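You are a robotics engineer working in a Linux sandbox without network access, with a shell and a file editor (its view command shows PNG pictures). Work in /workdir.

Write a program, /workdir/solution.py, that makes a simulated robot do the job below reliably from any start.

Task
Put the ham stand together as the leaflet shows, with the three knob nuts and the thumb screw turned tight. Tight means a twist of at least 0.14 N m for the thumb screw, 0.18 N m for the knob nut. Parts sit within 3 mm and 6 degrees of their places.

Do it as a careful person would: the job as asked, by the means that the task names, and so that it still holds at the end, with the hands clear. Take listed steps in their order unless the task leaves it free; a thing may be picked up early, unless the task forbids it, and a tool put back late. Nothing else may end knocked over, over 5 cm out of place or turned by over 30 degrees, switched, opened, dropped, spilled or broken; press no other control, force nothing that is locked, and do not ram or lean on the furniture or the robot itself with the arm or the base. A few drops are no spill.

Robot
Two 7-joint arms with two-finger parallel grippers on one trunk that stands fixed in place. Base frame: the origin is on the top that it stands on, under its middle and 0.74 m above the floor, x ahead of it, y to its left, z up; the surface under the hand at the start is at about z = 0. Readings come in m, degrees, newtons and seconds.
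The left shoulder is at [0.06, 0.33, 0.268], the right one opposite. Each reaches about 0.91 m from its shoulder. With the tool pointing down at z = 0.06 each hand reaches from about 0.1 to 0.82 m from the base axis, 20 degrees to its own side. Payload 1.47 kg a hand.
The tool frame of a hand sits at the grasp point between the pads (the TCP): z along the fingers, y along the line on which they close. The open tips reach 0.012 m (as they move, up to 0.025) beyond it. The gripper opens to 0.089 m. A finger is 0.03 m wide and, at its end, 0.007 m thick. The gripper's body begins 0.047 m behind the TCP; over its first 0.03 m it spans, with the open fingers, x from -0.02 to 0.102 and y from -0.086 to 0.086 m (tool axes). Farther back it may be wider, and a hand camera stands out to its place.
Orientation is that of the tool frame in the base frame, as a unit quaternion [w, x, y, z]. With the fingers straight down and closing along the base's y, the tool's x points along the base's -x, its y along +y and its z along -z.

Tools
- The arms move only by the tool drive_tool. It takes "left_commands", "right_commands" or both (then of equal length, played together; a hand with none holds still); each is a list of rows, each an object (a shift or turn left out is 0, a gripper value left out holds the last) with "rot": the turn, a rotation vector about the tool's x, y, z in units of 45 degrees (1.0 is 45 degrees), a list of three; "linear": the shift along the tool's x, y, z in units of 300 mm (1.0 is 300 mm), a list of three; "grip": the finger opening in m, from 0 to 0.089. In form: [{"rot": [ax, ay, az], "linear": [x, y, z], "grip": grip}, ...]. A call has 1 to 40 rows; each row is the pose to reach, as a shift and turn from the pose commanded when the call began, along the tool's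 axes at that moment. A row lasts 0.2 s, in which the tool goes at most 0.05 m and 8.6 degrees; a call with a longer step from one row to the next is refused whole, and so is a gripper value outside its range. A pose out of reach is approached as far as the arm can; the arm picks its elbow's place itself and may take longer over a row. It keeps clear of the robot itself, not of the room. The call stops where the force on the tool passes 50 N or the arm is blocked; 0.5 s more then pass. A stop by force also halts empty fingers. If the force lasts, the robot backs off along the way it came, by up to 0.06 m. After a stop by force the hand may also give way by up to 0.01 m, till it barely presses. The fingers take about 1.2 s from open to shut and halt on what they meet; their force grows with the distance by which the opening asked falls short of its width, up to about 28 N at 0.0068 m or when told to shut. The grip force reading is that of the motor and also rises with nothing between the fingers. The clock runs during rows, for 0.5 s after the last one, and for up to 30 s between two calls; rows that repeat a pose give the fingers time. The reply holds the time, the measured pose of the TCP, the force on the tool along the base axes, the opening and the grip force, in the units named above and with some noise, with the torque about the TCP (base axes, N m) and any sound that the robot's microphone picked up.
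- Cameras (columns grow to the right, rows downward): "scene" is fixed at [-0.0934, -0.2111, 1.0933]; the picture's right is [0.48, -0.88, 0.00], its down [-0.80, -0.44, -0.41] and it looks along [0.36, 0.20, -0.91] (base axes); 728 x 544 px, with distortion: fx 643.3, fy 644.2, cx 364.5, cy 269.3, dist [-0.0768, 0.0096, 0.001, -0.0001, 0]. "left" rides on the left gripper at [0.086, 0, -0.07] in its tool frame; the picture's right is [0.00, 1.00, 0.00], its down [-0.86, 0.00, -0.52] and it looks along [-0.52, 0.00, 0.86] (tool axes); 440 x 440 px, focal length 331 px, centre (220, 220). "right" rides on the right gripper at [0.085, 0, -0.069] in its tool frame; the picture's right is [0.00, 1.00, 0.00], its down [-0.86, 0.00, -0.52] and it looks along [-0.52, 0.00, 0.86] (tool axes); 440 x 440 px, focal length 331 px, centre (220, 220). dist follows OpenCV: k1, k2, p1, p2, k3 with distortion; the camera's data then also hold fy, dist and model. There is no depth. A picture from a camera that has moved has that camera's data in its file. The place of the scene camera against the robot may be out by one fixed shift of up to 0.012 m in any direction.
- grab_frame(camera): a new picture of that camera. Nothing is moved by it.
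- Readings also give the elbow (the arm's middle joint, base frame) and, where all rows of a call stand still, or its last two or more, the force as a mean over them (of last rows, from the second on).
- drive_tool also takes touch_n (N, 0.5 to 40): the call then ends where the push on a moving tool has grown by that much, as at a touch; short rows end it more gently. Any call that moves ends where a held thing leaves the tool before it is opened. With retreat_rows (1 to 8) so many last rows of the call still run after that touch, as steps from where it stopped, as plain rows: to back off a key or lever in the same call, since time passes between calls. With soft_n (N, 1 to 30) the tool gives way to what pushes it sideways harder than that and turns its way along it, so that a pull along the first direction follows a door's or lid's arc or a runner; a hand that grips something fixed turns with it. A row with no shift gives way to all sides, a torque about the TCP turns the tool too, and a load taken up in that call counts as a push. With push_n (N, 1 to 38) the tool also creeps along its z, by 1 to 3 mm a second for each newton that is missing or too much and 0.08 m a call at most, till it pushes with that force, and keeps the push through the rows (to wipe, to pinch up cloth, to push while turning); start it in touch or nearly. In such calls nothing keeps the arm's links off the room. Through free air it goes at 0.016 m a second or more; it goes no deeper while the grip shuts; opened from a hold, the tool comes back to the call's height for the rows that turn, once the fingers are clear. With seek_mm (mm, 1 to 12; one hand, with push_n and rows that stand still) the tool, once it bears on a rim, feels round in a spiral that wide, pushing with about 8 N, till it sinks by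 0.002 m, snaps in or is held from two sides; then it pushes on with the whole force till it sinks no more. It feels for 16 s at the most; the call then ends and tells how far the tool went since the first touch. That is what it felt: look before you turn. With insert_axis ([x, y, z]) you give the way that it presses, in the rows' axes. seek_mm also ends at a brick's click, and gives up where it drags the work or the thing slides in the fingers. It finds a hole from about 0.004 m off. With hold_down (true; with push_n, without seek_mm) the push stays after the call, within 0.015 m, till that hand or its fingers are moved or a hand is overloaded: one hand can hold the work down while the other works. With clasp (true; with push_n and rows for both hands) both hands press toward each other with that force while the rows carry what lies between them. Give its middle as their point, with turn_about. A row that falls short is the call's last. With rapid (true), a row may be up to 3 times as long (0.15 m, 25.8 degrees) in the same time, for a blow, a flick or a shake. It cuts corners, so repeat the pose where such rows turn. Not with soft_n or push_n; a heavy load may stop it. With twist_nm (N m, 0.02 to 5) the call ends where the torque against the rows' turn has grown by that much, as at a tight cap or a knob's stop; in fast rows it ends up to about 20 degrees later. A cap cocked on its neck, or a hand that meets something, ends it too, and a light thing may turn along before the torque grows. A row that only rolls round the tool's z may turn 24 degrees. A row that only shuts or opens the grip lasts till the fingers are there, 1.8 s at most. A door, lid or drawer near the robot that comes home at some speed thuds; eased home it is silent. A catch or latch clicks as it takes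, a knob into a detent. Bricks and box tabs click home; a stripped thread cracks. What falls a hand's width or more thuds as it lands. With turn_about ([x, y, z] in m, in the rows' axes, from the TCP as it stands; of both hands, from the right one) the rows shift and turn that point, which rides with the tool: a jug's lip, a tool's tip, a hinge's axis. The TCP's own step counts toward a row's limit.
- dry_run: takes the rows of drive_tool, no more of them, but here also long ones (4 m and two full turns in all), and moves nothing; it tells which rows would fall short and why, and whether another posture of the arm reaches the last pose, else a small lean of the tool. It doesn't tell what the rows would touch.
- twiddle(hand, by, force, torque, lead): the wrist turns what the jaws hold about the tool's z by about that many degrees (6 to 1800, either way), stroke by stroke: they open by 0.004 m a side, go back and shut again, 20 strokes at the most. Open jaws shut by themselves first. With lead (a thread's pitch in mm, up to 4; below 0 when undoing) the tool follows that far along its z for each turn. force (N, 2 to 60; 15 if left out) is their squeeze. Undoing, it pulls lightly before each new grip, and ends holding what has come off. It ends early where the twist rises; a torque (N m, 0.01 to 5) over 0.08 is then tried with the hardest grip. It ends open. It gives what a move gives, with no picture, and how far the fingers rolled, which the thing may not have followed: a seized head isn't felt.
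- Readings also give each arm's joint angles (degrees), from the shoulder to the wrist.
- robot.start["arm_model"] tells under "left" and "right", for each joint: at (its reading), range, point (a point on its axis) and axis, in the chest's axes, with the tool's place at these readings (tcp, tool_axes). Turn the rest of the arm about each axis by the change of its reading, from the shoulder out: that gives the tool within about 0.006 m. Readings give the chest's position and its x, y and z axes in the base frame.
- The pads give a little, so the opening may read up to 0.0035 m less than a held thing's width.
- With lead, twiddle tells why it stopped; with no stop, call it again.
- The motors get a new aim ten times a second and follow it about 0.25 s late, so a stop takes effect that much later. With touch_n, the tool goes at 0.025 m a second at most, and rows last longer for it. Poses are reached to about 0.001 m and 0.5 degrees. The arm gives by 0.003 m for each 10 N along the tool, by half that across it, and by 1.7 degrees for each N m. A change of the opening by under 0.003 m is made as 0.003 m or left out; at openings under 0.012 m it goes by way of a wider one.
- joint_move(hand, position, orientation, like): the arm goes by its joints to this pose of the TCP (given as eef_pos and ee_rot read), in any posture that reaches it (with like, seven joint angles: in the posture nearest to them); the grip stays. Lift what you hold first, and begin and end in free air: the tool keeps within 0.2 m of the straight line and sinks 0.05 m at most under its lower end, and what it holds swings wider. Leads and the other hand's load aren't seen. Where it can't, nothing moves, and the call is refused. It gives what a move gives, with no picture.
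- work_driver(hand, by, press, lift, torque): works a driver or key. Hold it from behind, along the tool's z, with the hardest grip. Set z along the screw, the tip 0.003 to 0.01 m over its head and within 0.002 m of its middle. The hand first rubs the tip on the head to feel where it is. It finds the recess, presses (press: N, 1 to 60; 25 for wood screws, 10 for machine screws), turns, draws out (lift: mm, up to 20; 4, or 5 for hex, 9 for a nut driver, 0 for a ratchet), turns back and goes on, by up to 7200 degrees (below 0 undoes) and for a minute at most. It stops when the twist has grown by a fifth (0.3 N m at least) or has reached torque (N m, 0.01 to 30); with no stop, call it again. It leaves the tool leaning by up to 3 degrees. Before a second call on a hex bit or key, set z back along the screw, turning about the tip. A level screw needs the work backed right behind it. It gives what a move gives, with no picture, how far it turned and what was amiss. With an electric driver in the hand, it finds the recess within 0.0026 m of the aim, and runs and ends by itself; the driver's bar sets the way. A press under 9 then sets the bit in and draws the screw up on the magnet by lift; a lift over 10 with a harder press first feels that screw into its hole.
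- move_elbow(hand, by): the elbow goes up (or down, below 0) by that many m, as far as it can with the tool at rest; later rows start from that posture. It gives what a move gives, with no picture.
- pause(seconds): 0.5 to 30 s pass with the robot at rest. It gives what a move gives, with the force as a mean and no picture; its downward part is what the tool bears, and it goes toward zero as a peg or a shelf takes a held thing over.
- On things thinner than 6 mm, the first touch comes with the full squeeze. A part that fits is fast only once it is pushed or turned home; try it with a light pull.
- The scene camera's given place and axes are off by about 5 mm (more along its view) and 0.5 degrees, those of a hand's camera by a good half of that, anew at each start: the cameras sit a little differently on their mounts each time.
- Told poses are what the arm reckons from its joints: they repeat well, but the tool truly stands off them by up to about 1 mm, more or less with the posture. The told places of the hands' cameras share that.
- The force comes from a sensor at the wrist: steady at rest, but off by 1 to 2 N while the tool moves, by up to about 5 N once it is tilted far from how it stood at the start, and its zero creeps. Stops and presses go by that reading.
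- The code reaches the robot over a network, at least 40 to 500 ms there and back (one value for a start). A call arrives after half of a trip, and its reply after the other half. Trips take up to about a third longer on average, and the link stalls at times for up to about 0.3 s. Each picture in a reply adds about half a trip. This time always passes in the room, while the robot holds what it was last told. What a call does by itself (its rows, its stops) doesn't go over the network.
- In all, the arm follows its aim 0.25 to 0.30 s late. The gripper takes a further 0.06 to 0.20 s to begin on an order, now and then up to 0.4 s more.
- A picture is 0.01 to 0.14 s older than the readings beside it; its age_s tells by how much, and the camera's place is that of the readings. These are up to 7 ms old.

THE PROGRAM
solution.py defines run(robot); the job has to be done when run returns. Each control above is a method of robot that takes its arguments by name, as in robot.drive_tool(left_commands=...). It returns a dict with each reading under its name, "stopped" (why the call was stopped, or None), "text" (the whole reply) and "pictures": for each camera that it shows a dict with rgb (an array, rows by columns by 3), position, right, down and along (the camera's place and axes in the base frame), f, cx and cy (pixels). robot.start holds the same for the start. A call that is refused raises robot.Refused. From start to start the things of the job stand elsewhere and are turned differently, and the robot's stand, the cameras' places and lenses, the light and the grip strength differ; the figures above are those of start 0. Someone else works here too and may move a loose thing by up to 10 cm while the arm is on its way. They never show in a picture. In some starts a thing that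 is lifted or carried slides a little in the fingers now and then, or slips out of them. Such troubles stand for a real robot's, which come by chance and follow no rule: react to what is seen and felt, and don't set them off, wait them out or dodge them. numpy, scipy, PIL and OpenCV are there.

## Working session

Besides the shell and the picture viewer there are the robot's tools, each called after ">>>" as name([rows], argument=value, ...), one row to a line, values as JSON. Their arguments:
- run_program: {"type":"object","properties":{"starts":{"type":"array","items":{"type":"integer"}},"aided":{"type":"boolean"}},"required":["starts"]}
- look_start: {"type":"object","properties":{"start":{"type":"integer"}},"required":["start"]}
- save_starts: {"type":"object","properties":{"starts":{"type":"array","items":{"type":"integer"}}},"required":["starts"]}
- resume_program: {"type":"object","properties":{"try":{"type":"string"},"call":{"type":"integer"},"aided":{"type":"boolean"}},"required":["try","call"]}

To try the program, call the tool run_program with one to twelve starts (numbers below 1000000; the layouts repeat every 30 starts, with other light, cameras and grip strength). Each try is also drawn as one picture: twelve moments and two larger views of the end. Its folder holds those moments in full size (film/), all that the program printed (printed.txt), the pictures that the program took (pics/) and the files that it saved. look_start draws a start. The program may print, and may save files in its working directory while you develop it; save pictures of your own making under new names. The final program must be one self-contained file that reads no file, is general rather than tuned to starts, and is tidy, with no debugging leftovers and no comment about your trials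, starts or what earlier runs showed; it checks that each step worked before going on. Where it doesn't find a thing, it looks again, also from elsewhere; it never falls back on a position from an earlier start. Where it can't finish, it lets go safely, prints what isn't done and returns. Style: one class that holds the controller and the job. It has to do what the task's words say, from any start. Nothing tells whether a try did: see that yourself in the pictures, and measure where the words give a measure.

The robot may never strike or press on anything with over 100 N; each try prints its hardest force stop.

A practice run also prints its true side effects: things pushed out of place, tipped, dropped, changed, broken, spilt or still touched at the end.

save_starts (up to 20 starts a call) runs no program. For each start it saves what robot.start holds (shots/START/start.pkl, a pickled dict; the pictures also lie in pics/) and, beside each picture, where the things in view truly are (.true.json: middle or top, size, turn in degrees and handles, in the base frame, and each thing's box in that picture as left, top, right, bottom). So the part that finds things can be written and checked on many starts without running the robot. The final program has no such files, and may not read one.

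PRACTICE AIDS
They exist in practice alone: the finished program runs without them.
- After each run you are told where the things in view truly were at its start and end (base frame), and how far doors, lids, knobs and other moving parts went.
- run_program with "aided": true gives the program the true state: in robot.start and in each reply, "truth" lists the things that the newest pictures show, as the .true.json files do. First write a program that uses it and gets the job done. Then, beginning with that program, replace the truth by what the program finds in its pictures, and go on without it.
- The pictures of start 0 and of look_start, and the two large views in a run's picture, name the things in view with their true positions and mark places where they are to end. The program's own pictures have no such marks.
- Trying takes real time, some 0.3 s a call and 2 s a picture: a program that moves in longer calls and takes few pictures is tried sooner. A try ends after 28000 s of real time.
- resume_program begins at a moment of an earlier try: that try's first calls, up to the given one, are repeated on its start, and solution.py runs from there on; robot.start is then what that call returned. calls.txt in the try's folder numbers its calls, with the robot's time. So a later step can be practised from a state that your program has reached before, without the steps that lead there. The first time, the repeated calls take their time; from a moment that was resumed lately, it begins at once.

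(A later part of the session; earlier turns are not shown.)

```bash
cd /workdir && cat src/e_job.py | sed -n 420,820p
```

```text
    def layings(self, part, towards, *reserved):
        """Plans that set the part down on a free spot of the table, the more upright ones first."""
        spots = self.free_spots(part, towards, list(reserved))
        for rest in sorted(part.shape.rests, key=lambda one: -one[2, 2]) if spots else ():
            ways = {tuple(np.round(way[2, :3], 2)): way for way in rest @ part.shape.twins}.values()
            poses = [shift(*spot) @ turn(z=yaw) @ way for spot in spots for yaw in range(0, 360, 30) for way in ways]
            yield from self.plans(part, destination(poses, LIFT))[:12:3]

    def detour(self, part, step):
        """A plan that sets the part down on the table where it can be gripped better; None if no hand can lift it."""
        second_best = None
        for plan in self.layings(part, self.seat(step)[:3, 3]):
            if self.plans(part, self.seats(step), plan.pose):
                return plan
            second_best = second_best or plan
        self.dare_more()
        return second_best

    def way_out(self, part):
        """The level shift that gives the part most room and brings it nearest to easy reach; None if it is hemmed in."""
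        def room(step):
            points = moved(part.pose, part.shape.edges[:, :3]) + step
            return min(depth_outside(thing.shape.planes, moved(inverse(thing.pose), points[points[:, 2] > floor])).min()
                       for thing in self.things(part))

        def worth(step):
            spot = middle[:2] + step[:2]
            reach = min(abs(math.dist(spot, arm.shoulder[:2]) - 0.47) for arm in self.arms.values())
            edge = cv2.pointPolygonTest(self.outline.astype(np.float32), spot.tolist(), True) - part.shape.radius
            return min(room(step), 0.04) + min(edge, 0.05) - 0.3 * reach

        middle, floor = moved(part.pose, part.shape.middle), moved(part.pose, part.shape.corners)[:, 2].min() + 0.006
        steps = [step for step in level(circle(140, sides=16), 0)
                 if min(room(share * step) for share in (0.25, 0.5, 0.75, 1)) > min(room(0.0), 0.0) - 0.002]
        return max(steps, key=worth, default=None)

    def arc(self, step, seat, things):
        """The hand and the upright poses, in the tightening sense, with which the knob at this seat is best turned."""
        grip = GRIPS[step.kind][0]
        lowest = shift(*moved(seat, grip.point)) @ DOWN @ shift(z=0.005 - finger_reach(grip.width))
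        poses = np.array([swung(lowest, seat[:3, 3], -yaw) for yaw in np.arange(0, 360, NOTCH)])
        arcs = []
        for hand in HANDS:
            costs = self.access(hand, poses, hand_balls(grip.width, grip.width + 0.012), things, rise=LIFT)
            start, length = longest_run(np.where(costs < 1.2, costs, np.inf), 22)
            arcs.append((min(length, 13) + 4 * (hand == self.hand and length > 8), hand, np.roll(poses, -start, 0)[:length]))
        return max(arcs, key=lambda arc: arc[0])[1:]

    def in_way(self, pose):
        """The things that the board would meet on its way to this pose."""
        board = self.mounted["board"]
        rim = np.vstack([moved(one, board.shape.edges[:, :3]) for one in between(board.pose, pose, 8)])
        return [thing for thing in self.things(*self.mounted.values())
                if depth_outside(thing.shape.planes, moved(inverse(thing.pose), rim)).min() < 0.008]

    def workable(self, pose, stroke, cleared=()):
        """Whether, with the board at this pose, each knob that is left could be turned in strokes of so many degrees."""
        stand = {"board": thing_at("board", pose)}
        around = self.things(*self.mounted.values(), *self.parts("column"), *cleared)
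        for step in STEPS:
            seat = stand[step.on].pose @ step.seat
            if step.twist and step.name not in self.done:
                if NOTCH * (len(self.arc(step, seat, [*around, *stand.values()])[1]) - 1) < stroke:
                    return False
            stand[step.name] = thing_at(step.kind, seat)
        return True

    def better_place(self):
        """The nearest pose along the board's own length where all knobs are well within reach; None if there is none."""
        for way in sorted(np.linspace(-0.2, 0.2, 41), key=abs):
            pose = self.mounted["board"].pose @ shift(way)
            blocking = self.in_way(pose)
            if all(thing.kind in GRIPS for thing in blocking):
                if all(self.workable(pose @ shift(slack), 60, blocking) for slack in (0, -0.01, 0.01)):
                    return pose
        return None

    # ----------------------------------------------------------------------------------- handling

    def grasp(self, part, plan):
        """Closes the fingers on the part, looking at it from farther off and from close by on the way."""
        self.take_turn(plan.hand)
        grip, planned = plan.grip, part.pose @ plan.grip.pose
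        self.travel(planned @ shift(z=-HOVER), opening_for(grip.width))
        for unsure in (2.0, 1.0):
            self.resight(part, [self.look()], spread(unsure, unsure, 0.15, 0.1, 0.1, 1.5 * unsure), spread(5, 5, 3, 5, 5, 8))
            if apart(planned, part.pose @ grip.pose)[0] > 0.008:
                raise RuntimeError(f"the {part.kind} lies otherwise than was planned for")
            self.move(part.pose @ grip.pose @ shift(z=-0.035))
        if not self.feel(part.pose @ grip.pose, 6):
            self.fingers(max(0.0, grip.width - SQUEEZE))
            if -0.005 < self.reading("width") - grip.width < 0.004:
                part.grip, part.home, self.held = squared_up(grip, inverse(part.pose) @ self.tool()), part.pose, part
                return
            self.fingers(opening_for(grip.width))
        part.lost = True
        self.move(planned @ shift(z=-HOVER))
        raise RuntimeError(f"the fingers did not get hold of the {part.kind}")

    def pick(self, part, plan):
        """Grips the part and lifts it; out of a socket by feel."""
        self.grasp(part, plan)
        clear = shift(z=part.sunk + LIFT) @ self.tool()
        if part.sunk and self.feel(shift(z=part.sunk) @ self.tool(), 12):
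            part.lost = True
            self.release()
            raise RuntimeError(f"the {part.kind} is stuck")
        self.move(clear, 0.015)

    def release(self):
        """Opens the fingers a little and draws the hand back."""
        part, self.held = self.held, None
        self.fingers(min(part.grip.width + 0.012, WIDEST))
        self.move(self.tool() @ shift(z=-HOVER), 0.02)

    def put_down(self, pose):
        """Sets the held part down on the table."""
        self.travel(shift(z=LIFT) @ pose @ self.held.grip.pose)
        self.sight_held(self.look())
        target = pose @ self.held.grip.pose
        self.move(shift(z=0.006) @ target)
        self.feel(shift(z=-0.006) @ target, 2.5, 0.001)
        self.held.sunk = 0.0
        self.release()

    def put_back(self):
        """Lowers the held part by touch to where it came from, and lets go. It has to be found anew."""
        part = self.held
        self.travel(shift(z=part.sunk + LIFT) @ part.home @ part.grip.pose)
        self.feel(shift(z=-0.003) @ part.home @ part.grip.pose, 3)
        part.lost = True
        self.release()

    def drag(self, part):
        """Draws a part that no grip fits out of its corner, or tips it over, with the shut fingertips on its top."""
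        step = self.way_out(part)
        if step is None:
            raise RuntimeError(f"the {part.kind} is hemmed in")
        top = shift(*moved(part.pose, part.shape.middle)[:2], moved(part.pose, part.shape.corners)[:, 2].max())
        poses = np.array([top @ turn(z=yaw) @ turn(y=slant) @ DOWN @ shift(z=-finger_reach(0.0))
                          for yaw in range(0, 360, 20) for slant in (0, 20, 40)])
        costs = {hand: lean(poses) / 30 + sum(self.access(hand, tools, hand_balls(0.0, 0.0), self.things(part), rise=LIFT)
                                              for tools in (poses, shift(*step) @ poses)) for hand in HANDS}
        hand = min(costs, key=lambda one: costs[one].min())
        if not np.isfinite(costs[hand].min()):
            raise RuntimeError(f"no hand can reach the {part.kind}")
        pose = poses[costs[hand].argmin()]
        self.take_turn(hand)
        self.travel(shift(z=0.02) @ pose, 0.0)
        part.lost = True
        self.feel(shift(z=0.004 - top[2, 3]) @ pose, 3)
        self.drive(line(self.tool(), shift(*step) @ self.tool(), 0.005), push_n=5)
        self.move(shift(*step) @ shift(z=LIFT) @ pose)

    def make_room(self):
        """If a knob would be out of easy reach, clears the way and slides the board by its long stud and its pin."""
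        board = self.mounted["board"]
        pose = None if self.workable(board.pose, 45) else self.better_place()
        if pose is None:
            return
        for part in self.in_way(pose):
            plan = next(self.layings(part, part.pose[:3, 3], thing_at("board", pose)), None)
            self.pick(part, plan or self.at_a_loss(f"no hand can move the {part.kind} out of the board's way"))
            self.put_down(plan.pose)
        plans = self.plans(board, destination([pose], 0.0)) or self.at_a_loss("no hand can slide the board")
        self.grasp(board, plans[0])
        self.drive(line(self.tool(), shift(*(pose - board.pose)[:3, 3]) @ self.tool(), 0.005), touch_n=25)
        self.release()
        self.resight(board, [self.look()], spread(2, 2, 0.2, 0.03, 0.03, 2), spread(5, 5, 0.2, 0.03, 0.03, 6))

    def above(self, step):
        """How far the held part is above its seat."""
        middle = self.held.shape.middle
        return moved(inverse(self.seat(step)) @ self.held.pose, middle)[2] - middle[2]

    def set_in(self, step, way):
        """Brings the held part over its seat, lines it up by eye, and lowers it by touch."""
        def target(height):
            return shift(z=height) @ self.seats(step).poses[way] @ self.held.grip.pose

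        views = []
        for height, lead in ((step.entry + LIFT, self.travel), (step.entry + 0.008, self.move)):
            lead(target(height))
            views.append(self.look())
            self.sight_held(views[-1])
            self.sight_seat(step, views)
        self.move(target(step.entry + 0.003))
        for height, stride in ((step.entry - 0.005, 0.0012), (0.004, 0.005), (-0.004, 0.0012)):
            if height < self.above(step) and self.feel(target(height), 4 if step.twist else 6, stride):
                break
        enough = step.entry - 0.003 if step.twist else min(0.0025, step.entry / 4)
        if self.above(step) > enough:
            self.drive([self.tool()] * 3, push_n=10, seek_mm=3, insert_axis=(-self.tool()[2, :3]).tolist())
        if self.above(step) > enough:
            self.move(shift(z=step.entry + 0.02 - self.above(step)) @ self.tool())
            self.balked.append((self.hand, target(0.0)))
            raise RuntimeError(f"the {step.name} did not go in")
        if step.twist:
            self.drive([swung(self.tool(), self.held.pose[:3, 3], -yaw) for yaw in range(5, 31, 5)], push_n=3)

    # ------------------------------------------------------------------------------------ turning

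    def strokes(self, arc, width):
        """Turns the knob on by quick strokes, most of a turn in all. Tells whether its twist rose."""
        marks = [*arc[:-1:3], arc[-1]]
        poses, openings = marks + marks[::-1], [width - SQUEEZE] * len(marks) + [width + 0.008] * len(marks)
        count = 40 // len(poses)
        return bool(self.drive(poses * count, openings * count, twist_nm=0.22))

    def rewind(self, arc, width):
        self.fingers(width + 0.008)
        self.move(arc[0])

    def tighten(self, step, arc, width):
        """Turns the knob on in small steps, till it is well tight or the fingers slip. Tells whether it is tight."""
        self.rewind(arc, width)
        idle, twists, most = self.reading("torque")[2], [0.0] * 3, 0.0
        self.fingers(width - SQUEEZE)
        for count in range(3 * min(len(arc) - 1, 8)):
            self.drive([self.tool() @ turn(z=NOTCH / 3)] * 2)
            twists.append(self.reading("torque")[2] - idle)
            twist = np.mean(twists[-3:])
            most = max(most, twist)
            if most > step.twist + 0.09 or (most > step.twist and twist < most - 0.06) or (count > 7 and max(twists) < 0.07):
                break
        return most > step.twist

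    def turn_home(self, step, arc, width):
        """Runs the knob down its thread and tightens it. Tells whether it got tight, and then still holds it."""
        for left in range(math.ceil(1.3 * step.entry / PITCH), 0, -1):
            if self.strokes(arc, width) or left == 1:
                if self.tighten(step, arc, width):
                    return True
                self.rewind(arc, width)
        return False

    def straighten(self, bearer):
        """Turns a part that the gripped screw has dragged along back to the middle of its play. Tells whether it is there."""
        for _ in range(5):
            views = [self.look()]
            self.sight_turn(bearer, views, range(-12, 13, 6))
            pose = self.sighted(bearer, views, spread(0.7, 0.7, 0.3, 0.5, 0.5, 3), spread(2, 2, 0.5, 1.5, 1.5, 5))
            if pose is None:
                break
            bearer.pose, off = pose, heading(inverse(self.mounted["board"].pose) @ pose)
            if abs(off) < 2:
                return True
            beyond = off - np.clip(off, -PLAY, PLAY)
            self.drive([self.tool() @ turn(z=roll) for roll in (*np.linspace(0, off + beyond, 8), off, off)])
        return False

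    def screw_down(self, step):
        """Turns the knob of this step till it is tight, with the hand that has more room for it."""
        knob, width = self.mounted[step.name], GRIPS[step.kind][0].width
        hand, arc = self.arc(step, self.seat(step), self.things(knob))
        if len(arc) < 5:
            self.at_a_loss(f"no hand has room to turn the {step.name}")
        self.take_turn(hand)
        self.travel(shift(z=LIFT) @ arc[0], width + 0.012)
        before = self.seat(step)
        self.sight_seat(step, [self.look()])
        arc = shift(*(self.seat(step) - before)[:3, 3]) @ arc
        self.move(shift(z=step.entry + 0.016) @ arc[0])
        tight = not self.feel(arc[0], 6) and self.turn_home(step, arc, width)
        self.assume(step, 0.0 if tight else step.entry / 3)
        square = tight and (step.on == "board" or self.straighten(self.mounted[step.on]))
        self.fingers(width + 0.012)
        self.move(shift(z=LIFT) @ self.tool(), 0.02)
        if not square:
            raise RuntimeError(f"the {step.on} does not stand square" if tight else f"the {step.name} does not get tight")

    # -------------------------------------------------------------------------------------- steps

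    def enlist(self, step, part, height):
        """Counts a loose part as this step's; a knob stands so high over its seat."""
        self.loose = [other for other in self.loose if other is not part]
        self.mounted[step.name], part.lost = part, False
        self.assume(step, height if step.twist else 0.0)

    def fetch(self, step):
        """Brings a part into this step's seat, or else to where it can be gripped better."""
        if not self.parts(step.kind):
            self.survey()
        seat = self.seat(step)[:3, 3]
        parts = [self.held] if self.held else sorted(self.parts(step.kind), key=lambda one: math.dist(one.pose[:3, 3], seat))
        if not parts:
            raise RuntimeError(f"no {step.kind} is to be seen")
        direct = [(plan, part) for part in parts for plan in self.plans(part, self.seats(step))[:1]]
        plan, part = min(direct, key=lambda pair: pair[0].cost) if direct else (self.detour(parts[0], step), parts[0])
        if not plan:
            if self.held:
                self.put_back()
            elif self.margin < -0.001:
                self.drag(part)
            return
        if not self.held:
            self.pick(part, plan)
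        if not direct:
            self.put_down(plan.pose)
            return
        self.set_in(step, plan.way)
        self.enlist(step, part, self.above(step))
        self.release()
        if not self.seated(step, [self.look()]):
            self.balked.append((plan.hand, plan.pose @ plan.grip.pose))
            raise RuntimeError(f"the {step.name} does not sit right")

    def sits(self, step, views, slack):
        """Whether these views show the step's part square to its seat, and at most so far above it."""
        self.sight_seat(step, views)
        part = self.mounted[step.name]
        if step.twist:
            self.sight_turn(part, views, range(0, 60, 12))
        pose = self.sighted(part, views, spread(0.7, 0.7, 1, 0.7, 0.7, 3), spread(3, 3, 5, 5, 5, 6))
        if pose is None:
            return False
        part.pose, off = pose, inverse(self.seat(step)) @ pose
        angle = apart(turn(z=heading(off)) if step.twist else EYE, off)[1]
        return math.hypot(*off[:2, 3]) < 0.0026 and -0.003 < off[2, 3] < slack and angle < 5

    def check(self, step, views, slack):
        """Looks from up to three sides till it is sure that the step's part sits right. Tells whether it does."""
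        least = 1 if step.twist and views else 2
        while not (len(views) >= least and self.sits(step, views, slack)):
            view = len(views) < 3 and self.vantage(self.seat(step)[:3, 3], 0.22, views)
            if not view:
                return False
            views.append(view)
        return True

    def seated(self, step, views):
        """Whether the step's part is in its seat, tight or not. If it isn't, it counts as loose and has to be found."""
        if self.check(step, views, step.entry + 0.002 if step.twist else 0.002):
            return True
        part = self.mounted.pop(step.name)
        part.sunk, part.lost = step.entry, True
        self.loose.append(part)
        return False

    def get_ready(self, step):
        """Finds what has gone astray, which may have dropped into this step's seat, and makes room for the work."""
        if "board" not in self.mounted:
            self.survey()
        if self.held and self.held.kind != step.kind:
            self.put_back()
        if self.mounted["board"].lost:
            self.find(self.mounted["board"])
        for part in self.parts(step.kind):
            if part.lost and step.name not in self.mounted and math.dist(part.pose[:2, 3], self.seat(step)[:2, 3]) < 0.03:
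                self.enlist(step, part, 0.7 * step.entry)
        if step.name in self.mounted:
            self.seated(step, [])
        while lost := [part for part in self.loose if part.lost]:
            self.find(lost[0])
        if not self.held and "cradle block" not in self.mounted:
            self.make_room()

    def advance(self, step):
        """One go at a step, from however things stand. Tells whether the step is done."""
        self.get_ready(step)
        if step.name not in self.mounted:
            self.fetch(step)
        if step.name not in self.mounted:
            return False
        if step.twist:
            self.screw_down(step)
            if not self.check(step, [self.look()], 0.003):
                raise RuntimeError(f"the {step.name} is tight but not down on its seat")
        self.done.add(step.name)
        return True

    def mount(self, step):
        self.balked, self.margin = [], 0.002
        for _ in range(TRIES):
            try:
                if self.advance(step):
                    return True
            except (RuntimeError, self.robot.Refused) as trouble:
                print(f"{step.name}: {trouble}")
        return False

    def work(self):
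        left = STEPS
        try:
            self.unfold()
            left = list(itertools.dropwhile(self.mount, STEPS))
            if self.held:
                self.put_back()
            self.park()
        except (RuntimeError, self.robot.Refused) as trouble:
            print(trouble)
        print("Not done: " + ", ".join(step.name for step in left) if left else "The ham stand is put together.")


def run(robot):
    HamStand(robot).work()
```

```bash
cd /workdir && cat src/a_geometry.py src/b_shapes.py src/d_arms.py
```

```text
"""Puts the ham stand together as its leaflet shows.

The hand cameras find each part by its outline and its edges. A part is picked with a grip that
also fits at its place (by way of the table if there is none), set in by touch and checked by eye.
Poses are 4 x 4 matrices in the base frame, in metres; shapes are written in millimetres.
"""
import contextlib
import functools
import itertools
import math
from types import SimpleNamespace as Record

import cv2
import numpy as np
from scipy import fft
from scipy.spatial import ConvexHull
from scipy.spatial.transform import Rotation

MM = 0.001
HANDS = ("left", "right")
EYE = np.eye(4)


# ------------------------------------------------------------------------------------------ poses

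def shift(x=0.0, y=0.0, z=0.0):
    pose = np.eye(4)
    pose[:3, 3] = x, y, z
    return pose


def turn(x=0.0, y=0.0, z=0.0):
    """The pose of a rotation vector in degrees."""
    pose = np.eye(4)
    pose[:3, :3] = cv2.Rodrigues(np.radians([x, y, z]))[0]
    return pose


def frame(axes, origin):
    """The pose with these three axes, made exactly square."""
    left, _, right = np.linalg.svd(np.transpose(axes))
    pose = shift(*origin)
    pose[:3, :3] = left @ right
    return pose


def inverse(pose):
    return np.linalg.inv(pose)


def moved(pose, points):
    return points @ pose[:3, :3].T + pose[:3, 3]


def rotation_vector(pose):
    """A pose's rotation vector in degrees."""
    return Rotation.from_matrix(pose[:3, :3]).as_rotvec(degrees=True)


def apart(one, other):
    """The distance and the angle between two poses."""
    step = inverse(one) @ other
    return np.linalg.norm(step[:3, 3]), np.linalg.norm(rotation_vector(step))


def heading(pose):
    return math.degrees(math.atan2(pose[1, 0], pose[0, 0]))


def swung(pose, point, z, x=0.0, y=0.0):
    """The pose turned about a point, by a rotation vector in the base's axes."""
    return shift(*point) @ turn(x, y, z) @ shift(*-point) @ pose


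def between(one, other, count):
    """Poses that lead in a straight line to the other pose, without the first."""
    step = inverse(one) @ other
    spin = rotation_vector(step)
    return [one @ shift(*step[:3, 3] * k / count) @ turn(*spin * k / count) for k in range(1, count + 1)]


def unit(vectors):
    return vectors / np.maximum(np.linalg.norm(vectors, axis=-1, keepdims=True), 1e-12)


# ----------------------------------------------------------------------------------------- shapes

def oblong(width, length, x=0.0, y=0.0):
    return np.array([[-1, -1], [1, -1], [1, 1], [-1, 1]]) * (width / 2, length / 2) + (x, y)


def circle(diameter, x=0.0, y=0.0, sides=12, lobe=0.0):
    angle = np.arange(sides) * 2 * np.pi / sides
    radius = diameter / 2 - lobe * np.cos(6 * angle)
    return np.c_[x + radius * np.cos(angle), y + radius * np.sin(angle)]


def level(outline, z):
    return np.c_[outline, np.full(len(outline), z)] * MM


def lofted(layers, place=EYE, seen=True, plain=True):
    """A convex solid through level outlines, each with its height.

    seen tells whether its edges show as modelled, plain whether it has the thing's main colour.
    """
    rings = np.array([moved(place, level(outline, z)) for outline, z in layers])
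    ahead, up = np.roll(rings, -1, 1), np.broadcast_to(place[:3, 2], rings[:1].shape)
    sides = unit(np.cross((ahead - rings)[:-1], np.diff(rings, axis=0)))
    around = np.concatenate([-up, sides, up])
    edges = [*zip(*(one.reshape(-1, 3) for one in (rings, ahead, around[:-1], around[1:]))),
             *zip(*(one.reshape(-1, 3) for one in (rings[:-1], rings[1:], np.roll(sides, 1, 1), sides)))]
    outlines = [*np.stack([rings[:-1], ahead[:-1], ahead[1:], rings[1:]], 2).reshape(-1, 4, 3), rings[0], rings[-1]]
    normals = [*sides.reshape(-1, 3), -up[0, 0], up[0, 0]]
    return Record(corners=np.vstack(rings), edges=edges if seen else [],
                  planes=np.array([[*normal, -normal @ outline[0]] for outline, normal in zip(outlines, normals)]),
                  faces=[(outline, normal, plain) for outline, normal in zip(outlines, normals)])


def prism(outline, low, high, top=None, place=EYE, seen=True, plain=True):
    return lofted([(outline, low), (outline if top is None else top, high)], place, seen, plain)


def mark(outline, z, facing=1):
    """The edges of a figure on a level face, such as the mouth of a hole."""
    points, normal = level(outline, z), np.array([0.0, 0.0, facing])
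    return [(points[k - 1], points[k], normal, normal) for k in range(len(points))]


def holes(places, low, high):
    rims = [circle(diameter, x, y) for diameter, x, y in places]
    return [edge for rim in rims for edge in mark(rim, high) + mark(rim, low, -1)]


def depth_outside(planes, points):
    """How far each point lies outside each convex solid (below 0: inside)."""
    flat = planes.reshape(-1, 4)
    return (points @ flat[:, :3].T + flat[:, 3]).reshape(len(points), *planes.shape[:2]).max(2)


def shape(colour, solids, marks=(), rests=((0, 0, -1),), turns=1, over=False, spacing=5.0):
    """A thing made of convex solids.

    rests are the directions that can point down when it lies loose; turns is how often it looks
    alike in one turn about its z, over whether it is the same upside down. Its edges are kept as
    samples: point, direction, the normals of the two faces, the length stood for, and whether the
    edge shows only as a contour.
    """
    most = max(len(solid.planes) for solid in solids)
    planes = np.array([np.resize(solid.planes, (most, 4)) for solid in solids])
    samples = []
    for start, end, one, other in [edge for solid in solids for edge in solid.edges] + list(marks):
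        length = np.linalg.norm(end - start)
        count = max(1, round(length / (spacing * MM)))
        for along in (np.arange(count) + 0.5) / count:
            samples.append(np.r_[start + along * (end - start), unit(end - start), one, other,
                                 length / count, one is not other and one @ other > 0.8])
    samples = np.array(samples)
    for own, other in ((samples[:, 6:9], samples[:, 9:12]), (samples[:, 9:12], samples[:, 6:9])):
        inward = unit((own * other).sum(1, keepdims=True) * own - other)
        probes = samples[:, :3] + 0.2 * MM * own + 0.4 * MM * inward
        samples[depth_outside(planes, probes).min(1) < 0, 12] = 0
    samples = samples[samples[:, 12] > 0]
    corners = np.vstack([solid.corners for solid in solids])
    middle = (corners.min(0) + corners.max(0)) / 2
    hull = ConvexHull(corners).equations
    lying = []
    for down in rests:
        face = hull[np.argmax(hull[:, :3] @ unit(np.array(down, float)))]
        across = unit(np.eye(3)[np.argmin(np.abs(face[:2]) + (0, 1e-3))])
        across = unit(across - face[:3] * (across @ face[:3]))
        pose = inverse(frame([across, np.cross(-face[:3], across), -face[:3]], middle))
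        lying.append(shift(z=-moved(pose, corners)[:, 2].min()) @ pose)
    twins = [swung(turn(z=-360 * k / turns), middle, 0, flip) for flip in (0, 180)[:1 + over] for k in range(turns)]
    rings, normals, plain = zip(*[face for solid in solids for face in solid.faces])
    return Record(colour=colour, solids=[solid.corners for solid in solids], planes=planes, edges=samples,
                  corners=corners, middle=middle, radius=np.linalg.norm(corners - middle, axis=1).max(),
                  rings=np.vstack(rings), ends=np.cumsum([0] + [len(ring) for ring in rings]),
                  centres=np.array([ring.mean(0) for ring in rings]), normals=np.array(normals),
                  plain=np.array(plain), rests=lying, turns=turns, twins=twins)


def pin(diameter, length, plain=True):
    """A round pin whose lower end is tapered."""
    return [prism(circle(diameter - 2.5), 0, 2, circle(diameter), seen=False, plain=plain),
            prism(circle(diameter), 2, length, plain=plain)]


ACROSS = frame([(0, 1, 0), (0, 0, 1), (1, 0, 0)], (0, 0, 0))  # outlines in y and z, drawn out along x


def hoop_shape():
    outer, inner = circle(78.2, 0, 69.5, 24), circle(70.0, 0, 69.5, 24)
    ring = [prism(np.array([outer[k - 1], outer[k], inner[k], inner[k - 1]]), -11, 11, place=ACROSS)
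            for k in range(24)]
    return shape("black", ring + [prism(oblong(22, 26), 104.5, 114), prism(oblong(22, 26), 26, 34.5),
                                  prism(oblong(14, 14), 0, 26)],
                 mark(circle(8.2), 114), [(1, 0, 0)], turns=2)


def cradle_shape():
    wing = np.array([[14.6, 26], [49.6, 58], [46.9, 61], [13.1, 30]])
    base = np.array([[-14.6, 26], [14.6, 26], [13.1, 30], [-13.1, 30]])
    sheet = [prism(part, -22, 22, place=ACROSS) for part in (wing, base, wing[::-1] * (-1, 1))]
    return shape("mirror", sheet + [prism(circle(24), 19, 26)] + pin(12, 19),
                 rests=[(0, 0, -1), (0, 1, -0.8), (1, 0, 0), (0, 0, 1)], turns=2)


def dish_shape():
    outer, inner = oblong(55.6, 109.6), oblong(51, 105)
    walls = [prism(np.array([outer[k - 1], outer[k], inner[k], inner[k - 1]]), 2, 24) for k in range(4)]
    return shape("mirror", walls + [prism(outer, 0, 2)], rests=[(0, 0, -1), (0, 0, 1), (0, 1, 0)], turns=2, spacing=7)


def knob(low, high, across, lobe=1.14, inset=2.64, bevel=1.6):
    """A six-lobed head with a bevelled top; only its round core hides what lies behind it."""
    side = circle(across, sides=36, lobe=lobe)
    head = lofted([(side, low), (side, high - bevel), (side * (1 - inset / across), high)])
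    head.planes = prism(circle(across - inset - 2 * lobe), low, high).planes
    return head


STUDS = ((-135, -60), (-135, 60), (40, 0))
LEAN = shift(y=-0.095) @ turn(x=-30)
SHAPES = {
    "board": shape("wood", [prism(oblong(380, 170), 0, 26)]
                   + [prism(circle(8, x, y, 6), 26, top, seen=False)
                      for (x, y), top in zip(STUDS + ((80, 0),), (43, 43, 58, 39))],
                   mark(oblong(58.3, 112.3, -45), 26), spacing=8),
    "leaflet": shape("grey", [prism(oblong(420, 4), 0, 303, place=LEAN),
                               prism(oblong(420, 190), 0, 1, seen=False)], spacing=15),
    "rack": shape("orange", [prism(oblong(170, 60), 0, 32)], turns=2, spacing=8),
    "tray": shape("orange", [prism(oblong(200, 60), 0, 24)], mark(circle(14, 35), 24) + mark(circle(10, -70), 24),
                  spacing=8),
    "column": shape("black", [prism(oblong(50, 156), 0, 5), prism(oblong(30, 30), 5, 85)],
                    holes([(8.8, 0, -60), (8.8, 0, 60)], 0, 5) + mark(oblong(23, 23), 85) + mark(oblong(30.2, 30.2), 5),
                    [(0, 0, -1), (1, 0, 0.13), (0, 1, 0.8)], turns=2),
    "block": shape("brown", [prism(oblong(150, 50), 0, 20)], holes([(9, -50, 0), (9, -10, 0), (13, 45, 0)], 0, 20),
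                   [(0, 0, -1), (0, 1, 0)], over=True),
    "cradle": cradle_shape(),
    "arm": shape("mirror", [prism(oblong(22, 22), 0, 125)], mark(oblong(15, 15), 125) + mark(oblong(15, 15), 0, -1),
                 [(0, 0, -1), (1, 0, 0)], turns=4, over=True, spacing=4),
    "hoop": hoop_shape(),
    "dish": dish_shape(),
    "nut": shape("black", [knob(7.4, 19, 29.7), prism(circle(17), 0, 7.4, plain=False)], holes([(8.8, 0, 0)], 0, 19),
                 [(0, 0, -1), (0, 0, 1), (0, 1, 0)], turns=6),
    "screw": shape("red", [knob(26, 38, 31.5), prism(circle(16), 19, 26, plain=False)] + pin(8, 19, plain=False),
                   rests=[(0, 0, -1), (0, 1, -0.5), (0, 1, 0), (0, 0, 1)], turns=6),
    "pole": shape("black", [prism(circle(96), 0, 85), prism(oblong(175, 60, -23), 85, 120),
                            prism(circle(40, -15), 120, 900, circle(40, -230))], spacing=50),
    "mount": shape("grey", [prism(circle(132), 0, 15), prism(circle(100), 15, 150), prism(circle(125), 150, 330),
                            prism(oblong(50, 60, -65), 15, 60)], spacing=50),
    "limb": shape("grey", [prism(circle(290) * (0.45, 1), 195, 345), prism(circle(160), 300, 620, circle(170, 130)),
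                           prism(oblong(500, 160, 370), 470, 680)], spacing=50),
}


def thing_at(kind, pose, sunk=0.0):
    """A thing of the room. sunk is how deep it stands in a socket."""
    return Record(kind=kind, shape=SHAPES[kind], pose=pose, sunk=sunk, lost=False)


def finger_reach(width):
    """How far the fingertips stand beyond the TCP at this opening."""
    return math.sqrt(0.055 ** 2 - (width / 2 - 0.009) ** 2) - 0.0299


def knuckle(width):
    """Where the outer knuckle's elbow is, as the tool's y and z."""
    return np.interp(width, (0, 0.031, 0.089), (0.045, 0.056, 0.077)), np.interp(width, (0, 0.031, 0.089), (-0.04, -0.046, -0.069))


@functools.lru_cache(maxsize=64)
def finger_shape(width):
    """Both fingers in the tool frame, with the edges that the hand's own camera sees against the room."""
    inner, tip = width / 2 / MM, finger_reach(width) / MM
    outline = np.array([[(-14, -0.2, -33), (-14, -0.2, -6)], [(-10, -0.2, -1.75), (9, -0.2, -1.75)],
                        [(14.3, 2.8, -0.7), (14.3, 5.6, -0.7)], [(15, 7.7, -16), (15, 7.7, -4)]]) + (0, inner, tip)
    seen = unit(np.array([1.0, 0.0, -1.0]))
    solids = []
    for side in (EYE, turn(z=180)):
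        solids += [prism(oblong(28, 7.6, 0, inner + 3.7), tip - 39, tip - 1.6, place=side, seen=False),
                   prism(oblong(30, 16, 0, inner + 9), tip - 48, tip - 5, oblong(18, 10, 0, inner + 6), side, seen=False),
                   prism(oblong(30, 5.5, 0, inner + 4.9), tip - 39, tip - 0.7, place=side, seen=False),
                   prism(oblong(34, 50, 0, knuckle(width)[0] / MM - 15), tip - 72, tip - 41, oblong(32, 17, 0, inner + 10.5),
                         side, seen=False)]
    return shape("black", solids, [(*line * (MM, side * MM, MM), seen, seen) for line in outline for side in (1, -1)], spacing=1.5)
# --------------------------------------------------------------------------------- arms and grips

WIDEST = 0.089
DOWN = turn(y=180)


def arm_from(model, chest):
    axes, points = unit(np.array(model["axis"])), np.array(model["point"]) + chest
    twists = np.zeros((7, 4, 4))
    twists[:, :3, :3], twists[:, :3, 3] = np.cross(np.eye(3), axes[:, None]), np.cross(points, axes)
    return Record(at=np.array(model["at"]), limits=np.array(model["range"]), axes=axes, points=points, twists=twists,
                  home=frame(model["tool_axes"], np.array(model["tcp"]) + chest), shoulder=points[0],
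                  span=np.linalg.norm(points[3] - points[1]) + np.linalg.norm(points[5] - points[3]))


def forward(arm, joints):
    """For rows of joint angles: the tool's poses, and a point on each joint's axis with its direction."""
    angles = np.radians(joints - arm.at).T[..., None, None]
    steps = EYE + np.sin(angles) * arm.twists[:, None] + (1 - np.cos(angles)) * (arm.twists @ arm.twists)[:, None]
    chain = np.stack(list(itertools.accumulate(steps, np.matmul)), 1)
    return (chain[:, -1] @ arm.home, (chain[..., :3, :3] @ arm.points[..., None])[..., 0] + chain[..., :3, 3],
            (chain[..., :3, :3] @ arm.axes[..., None])[..., 0])


def postures(arm, poses):
    """Elbow-up joint angles for these tool poses, and how much strain each means (infinite: out of reach)."""
    wrists = poses[:, :3, 3] - 0.25 * poses[:, :3, 2] - arm.shoulder
    joints = np.tile([0.0, -20, 0, 100, 0, 80, 0], (len(poses), 1))
    joints[:, 0] = np.degrees(np.arctan2(wrists[:, 1], wrists[:, 0])) * arm.axes[0, 2]
    roll = inverse(forward(arm, joints)[0]) @ poses
    sense = arm.axes[6] @ arm.home[:3, 2]
    joints[:, 6] = sense * np.degrees(np.arctan2(roll[:, 1, 0] - roll[:, 0, 1], roll[:, 0, 0] + roll[:, 1, 1]))
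    free = [0, 1, 3, 4, 5, 6]
    for _ in range(14):
        tools, points, axes = forward(arm, joints)
        error = np.hstack([poses[:, :3, 3] - tools[:, :3, 3], 0.15 * np.cross(tools[:, :3, :3], poses[:, :3, :3], axis=1).sum(2)])
        slopes = np.dstack([np.cross(axes, tools[:, None, :3, 3] - points), 0.3 * axes])[:, free]
        step = np.linalg.solve(slopes @ slopes.transpose(0, 2, 1) + 1e-4 * np.eye(6), slopes @ error[..., None])[..., 0]
        joints[:, free] += np.degrees(step * np.minimum(1, 0.4 / (np.abs(step).max(1, keepdims=True) + 1e-9)))
    joints[:, 6] = (joints[:, 6] + 180) % 360 - 180
    slack = np.minimum(joints - arm.limits[:, 0], arm.limits[:, 1] - joints) - (15, 5, 0, 2, 15, 8, 15)
    stretch = arm.span - 0.006 - np.linalg.norm(points[:, 5] - arm.shoulder, axis=1)
    strain = np.exp(-np.abs(slack.min(1)) / 10) + np.exp(-np.abs(stretch) / 0.02) + (joints[:, 4] / 90) ** 2
    fine = (np.linalg.norm(error, axis=1) < 5e-4) & (slack.min(1) > 0) & (stretch > 0) & (joints[:, 5] > 10)
    return joints, np.where(fine, strain, np.inf)


@functools.lru_cache(maxsize=64)
def hand_balls(width, opening):
    """Balls (middle and radius, in the tool frame) that cover a hand which works between these two openings."""
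    inner, tip = opening / 2 / MM, finger_reach(width) / MM
    elbow_y, elbow_z = np.array(knuckle(opening)) / MM
    side = [(x, inner + 3.8, tip - z, 3.8) for x in (-11.5, -4, 4, 11.5) for z in (3.8, 11)]
    side += [(x, inner + 7, tip - z, 7) for x in (-9, 0, 9) for z in (18, 28, 38)]
    side += [(x, y, z, 11) for x in (-6, 6) for y, z in ((inner + 14, tip - 48), (inner + 21, tip - 60), (elbow_y, elbow_z))]
    side += [(0, (elbow_y + 35) / 2, (elbow_z - 90) / 2, 17), (0, 27, -71, 25), (0, 22, -100, 31), (0, 10, -132, 40)]
    middle = [(0, 0, -71, 25), (0, 0, -165, 50), (0, 0, -205, 50), (0, 0, -250, 52), (-42, 0, -91, 21), (-42, 0, -110, 21),
              (92, 0, -81, 21), (71, 0, -98, 11), (54, 0, -113, 11)]
    return np.vstack([side, np.array(side) * (1, -1, 1, 1), middle]) * MM


def box_distance(thing, points):
    """How far these points are from the box round a thing."""
    local = moved(inverse(thing.pose), points)
    return np.linalg.norm(local - np.clip(local, thing.shape.corners.min(0), thing.shape.corners.max(0)), axis=-1)


def clearance(arm, joints, balls, things):
    """For each posture, the least room between the arm, with these balls on its tool, and the things or the table."""
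    tools, points, _ = forward(arm, joints)
    forearm = points[:, None, 3] + np.linspace(0, 1, 7)[:, None] * (points[:, 5] - points[:, 3])[:, None]
    centres = np.concatenate([balls[:, :3] @ tools[:, :3, :3].transpose(0, 2, 1) + tools[:, None, :3, 3], forearm], 1)
    radii = np.broadcast_to(np.r_[balls[:, 3], 0.07, 0.075, 0.075, 0.07, 0.06, 0.055, 0.055], centres.shape[:2])
    room = np.minimum(centres[..., 2] - radii + 0.004, 0.04)
    for thing in things:
        boxed = box_distance(thing, centres) - radii
        near = boxed < room
        closer = depth_outside(thing.shape.planes, moved(inverse(thing.pose), centres[near])).min(1) - radii[near]
        room[near] = np.minimum(room[near], np.maximum(boxed[near], closer))
    return room.min(1)


def effort(arm, poses, balls, things, margin):
    """For each tool pose, what speaks against it: the arm's strain and a lack of room (infinite: it can't be)."""
    joints, costs = postures(arm, poses)
    reached = np.isfinite(costs)
    if reached.any():
        room = clearance(arm, joints[reached], balls, things)
        costs[reached] += np.where(room > margin, 2 * np.exp(-room.clip(margin) / 0.006), np.inf)
    return costs


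def hold(point, across, width, depth, dislike=0.0):
    """The grips that close across a point of a part, from every side; the fingertips go past it by depth."""
    point, width, across = np.array(point) * MM, width * MM, unit(np.array(across, float))
    down = unit(across * across[2] - (0, 0, 1))
    middle = frame([np.cross(across, down), across, down], point)
    return [Record(pose=middle @ turn(y=pitch) @ turn(z=roll) @ shift(z=depth * MM - finger_reach(width)), point=point,
                   width=width, dislike=dislike) for pitch in range(0, 360, 15) for roll in (0, 180)]


def knob_holds(height, width):
    return [grip for across in circle(2, sides=24)[:12] for depth, dislike in ((5, 0.0), (0, 0.5))
            for grip in hold((0, 0, height), (*across, 0), width, depth, dislike)]


X, Y = (1, 0, 0), (0, 1, 0)
GRIPS = {
    "board": hold((60, 0, 35), X, 48, 5),
    "column": hold((0, 0, 70), X, 30, 13) + hold((0, 0, 70), Y, 30, 13) + hold((0, 0, 70), Y, 30, 4, 0.5),
    "block": [grip for x in (-25, 0, 35) for depth in (6, 0) for grip in hold((x, 0, 11), Y, 50, depth, 0.5 * (depth == 0) + abs(x + 25) / 200)],
    "cradle": hold((0, 0, 28), X, 44, 6) + hold((0, 0, 28), X, 44, 0, 0.5)
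    + [grip for x in (-13, 13) for side in (-1, 1) for grip in hold((x, side * 44.5, 56.2), (0, -side * 0.675, 0.738), 4, 9, 1.5)],
    "arm": [grip for z in (111, 14) for across in (X, Y) for depth in (14, 3)
            for grip in hold((0, 0, z), across, 22, depth, 0.5 * (depth < 14))],
    "hoop": hold((0, 0, 108), X, 22, 10) + hold((0, 0, 69.5), Y, 78, 4, 1.0),
    "dish": hold((0, 0, 18), X, 55.6, 6) + [grip for side in (-1, 1) for grip in hold((side * 26.7, 0, 18), X, 2.3, 6, 0.3)
                                            + hold((0, side * 53.7, 18), Y, 2.3, 6, 2.0)],
    "nut": knob_holds(12, 31),
    "screw": knob_holds(31, 32),
}


def opening_for(width):
    return min(width + 0.016, WIDEST)


@functools.lru_cache(maxsize=None)
def grips_of(kind):
    """The grips of a kind that the open hand can slide onto."""
    def free(grip):
        balls = np.vstack([hand_balls(grip.width, opening_for(grip.width)) - (0, 0, back, 0) for back in (0, 0.015, 0.03, 0.05)])
        return (depth_outside(SHAPES[kind].planes, moved(grip.pose, balls[:, :3])).min(1) > balls[:, 3] + MM).all()
    return [grip for grip in GRIPS[kind] if free(grip)]


def squared_up(grip, tool):
    """The grip that results when the fingers close on a part from this tool pose, given in the part's frame."""
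    across = grip.pose[:3, 1]
    pose = shift(*grip.point) @ turn(*np.degrees(np.cross(tool[:3, 1], across))) @ shift(*-grip.point) @ tool
    return Record(**{**vars(grip), "pose": shift(*across * (across @ (grip.point - pose[:3, 3]))) @ pose})


def longest_run(costs, most):
    """The start and length of the longest stretch of finite costs round a circle, and the cheapest of those."""
    twice = np.r_[costs, costs]
    for length in range(most, 0, -1):
        sums = [twice[start:start + length].mean() for start in range(len(costs))]
        if np.isfinite(min(sums)):
            return int(np.argmin(sums)), length
    return 0, 0


def lean(poses):
    """How far these tool poses are from pointing straight down, in degrees."""
    return np.degrees(np.arccos(np.clip(-poses[..., 2, 2], -1, 1)))


def line(start, end, stride=0.045, swing=8.0):
    """Rows that lead straight from one pose to another."""
    distance, angle = apart(start, end)
    return between(start, end, max(1, math.ceil(distance / stride), math.ceil(angle / swing)))


def sweep(arm, start, end):
    """Rows that lead from one posture to another by the joints."""
    fine = forward(arm, np.linspace(start, end, 21))[0]
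    longest = max(max(distance / 0.044, angle / 7.8) for distance, angle in map(apart, fine, fine[1:]))
    return list(forward(arm, np.linspace(start, end, math.ceil(20 * longest + 1e-6) + 1)[1:])[0])


def raised(arm, pose, height, balls, things):
    """The pose lifted to a height, as straight as the arm's reach and the room allow; None if it can't get there."""
    rise, inward = height - pose[2, 3], unit(np.r_[arm.shoulder[:2] - pose[:2, 3], 0])
    if rise < MM:
        return pose
    best, most = None, -np.inf
    for pull, side in ((0, 0), (0.3, 0), (0.6, 0), (1, 0), (-0.5, 0), (0.3, 0.4), (0.3, -0.4)):
        slant = inward * pull + np.cross(inward, (0, 0, side)) + (0, 0, 1)
        way = np.array([shift(*slant * up) @ pose for up in np.linspace(0, rise, 7)])
        joints, strain = postures(arm, way)
        if np.isfinite(strain[-1]):
            room = clearance(arm, joints, balls, things)
            if room.min() > min(room[0], 0.01) - MM:
                return way[-1]
            if room.min() > most:
                best, most = way[-1], room.min()
    return best


def route(arm, start, goal, balls, things, margin):
    """The rows of the best way between two poses: up, over by the joints, and down. There are none if it lacks room."""
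    best, least = [], np.inf
    for height in sorted({0.0, start[2, 3], goal[2, 3], *np.arange(0.12, 0.56, 0.04)}):
        first, last = (raised(arm, pose, height, balls, things) for pose in (start, goal))
        if first is None or last is None:
            continue
        poses = [start, *line(start, first), *sweep(arm, *postures(arm, np.array([first, last]))[0]), *line(last, goal)]
        rows = [row for before, row in zip(poses, poses[1:]) if not np.allclose(row, before, atol=1e-4)] or [goal]
        if len(rows) > least:
            break
        fine = np.array([start, *[pose for pair in zip([start, *rows], rows) for pose in between(*pair, 2)]])
        room = clearance(arm, postures(arm, fine)[0], balls, things)
        gone = np.r_[0, np.cumsum(np.linalg.norm(np.diff(fine[:, :3, 3], axis=0), axis=1))]
        wanted = np.minimum(0.025, np.minimum(room[0] + 0.15 * gone, room[-1] + 0.15 * (gone[-1] - gone)) - 0.002)
        cost = len(rows) + 3000 * max(0.0, (wanted - room).max())
        if cost < least and (room > np.minimum(wanted - 0.002, margin)).all():
            best, least = rows, cost
    return best
```

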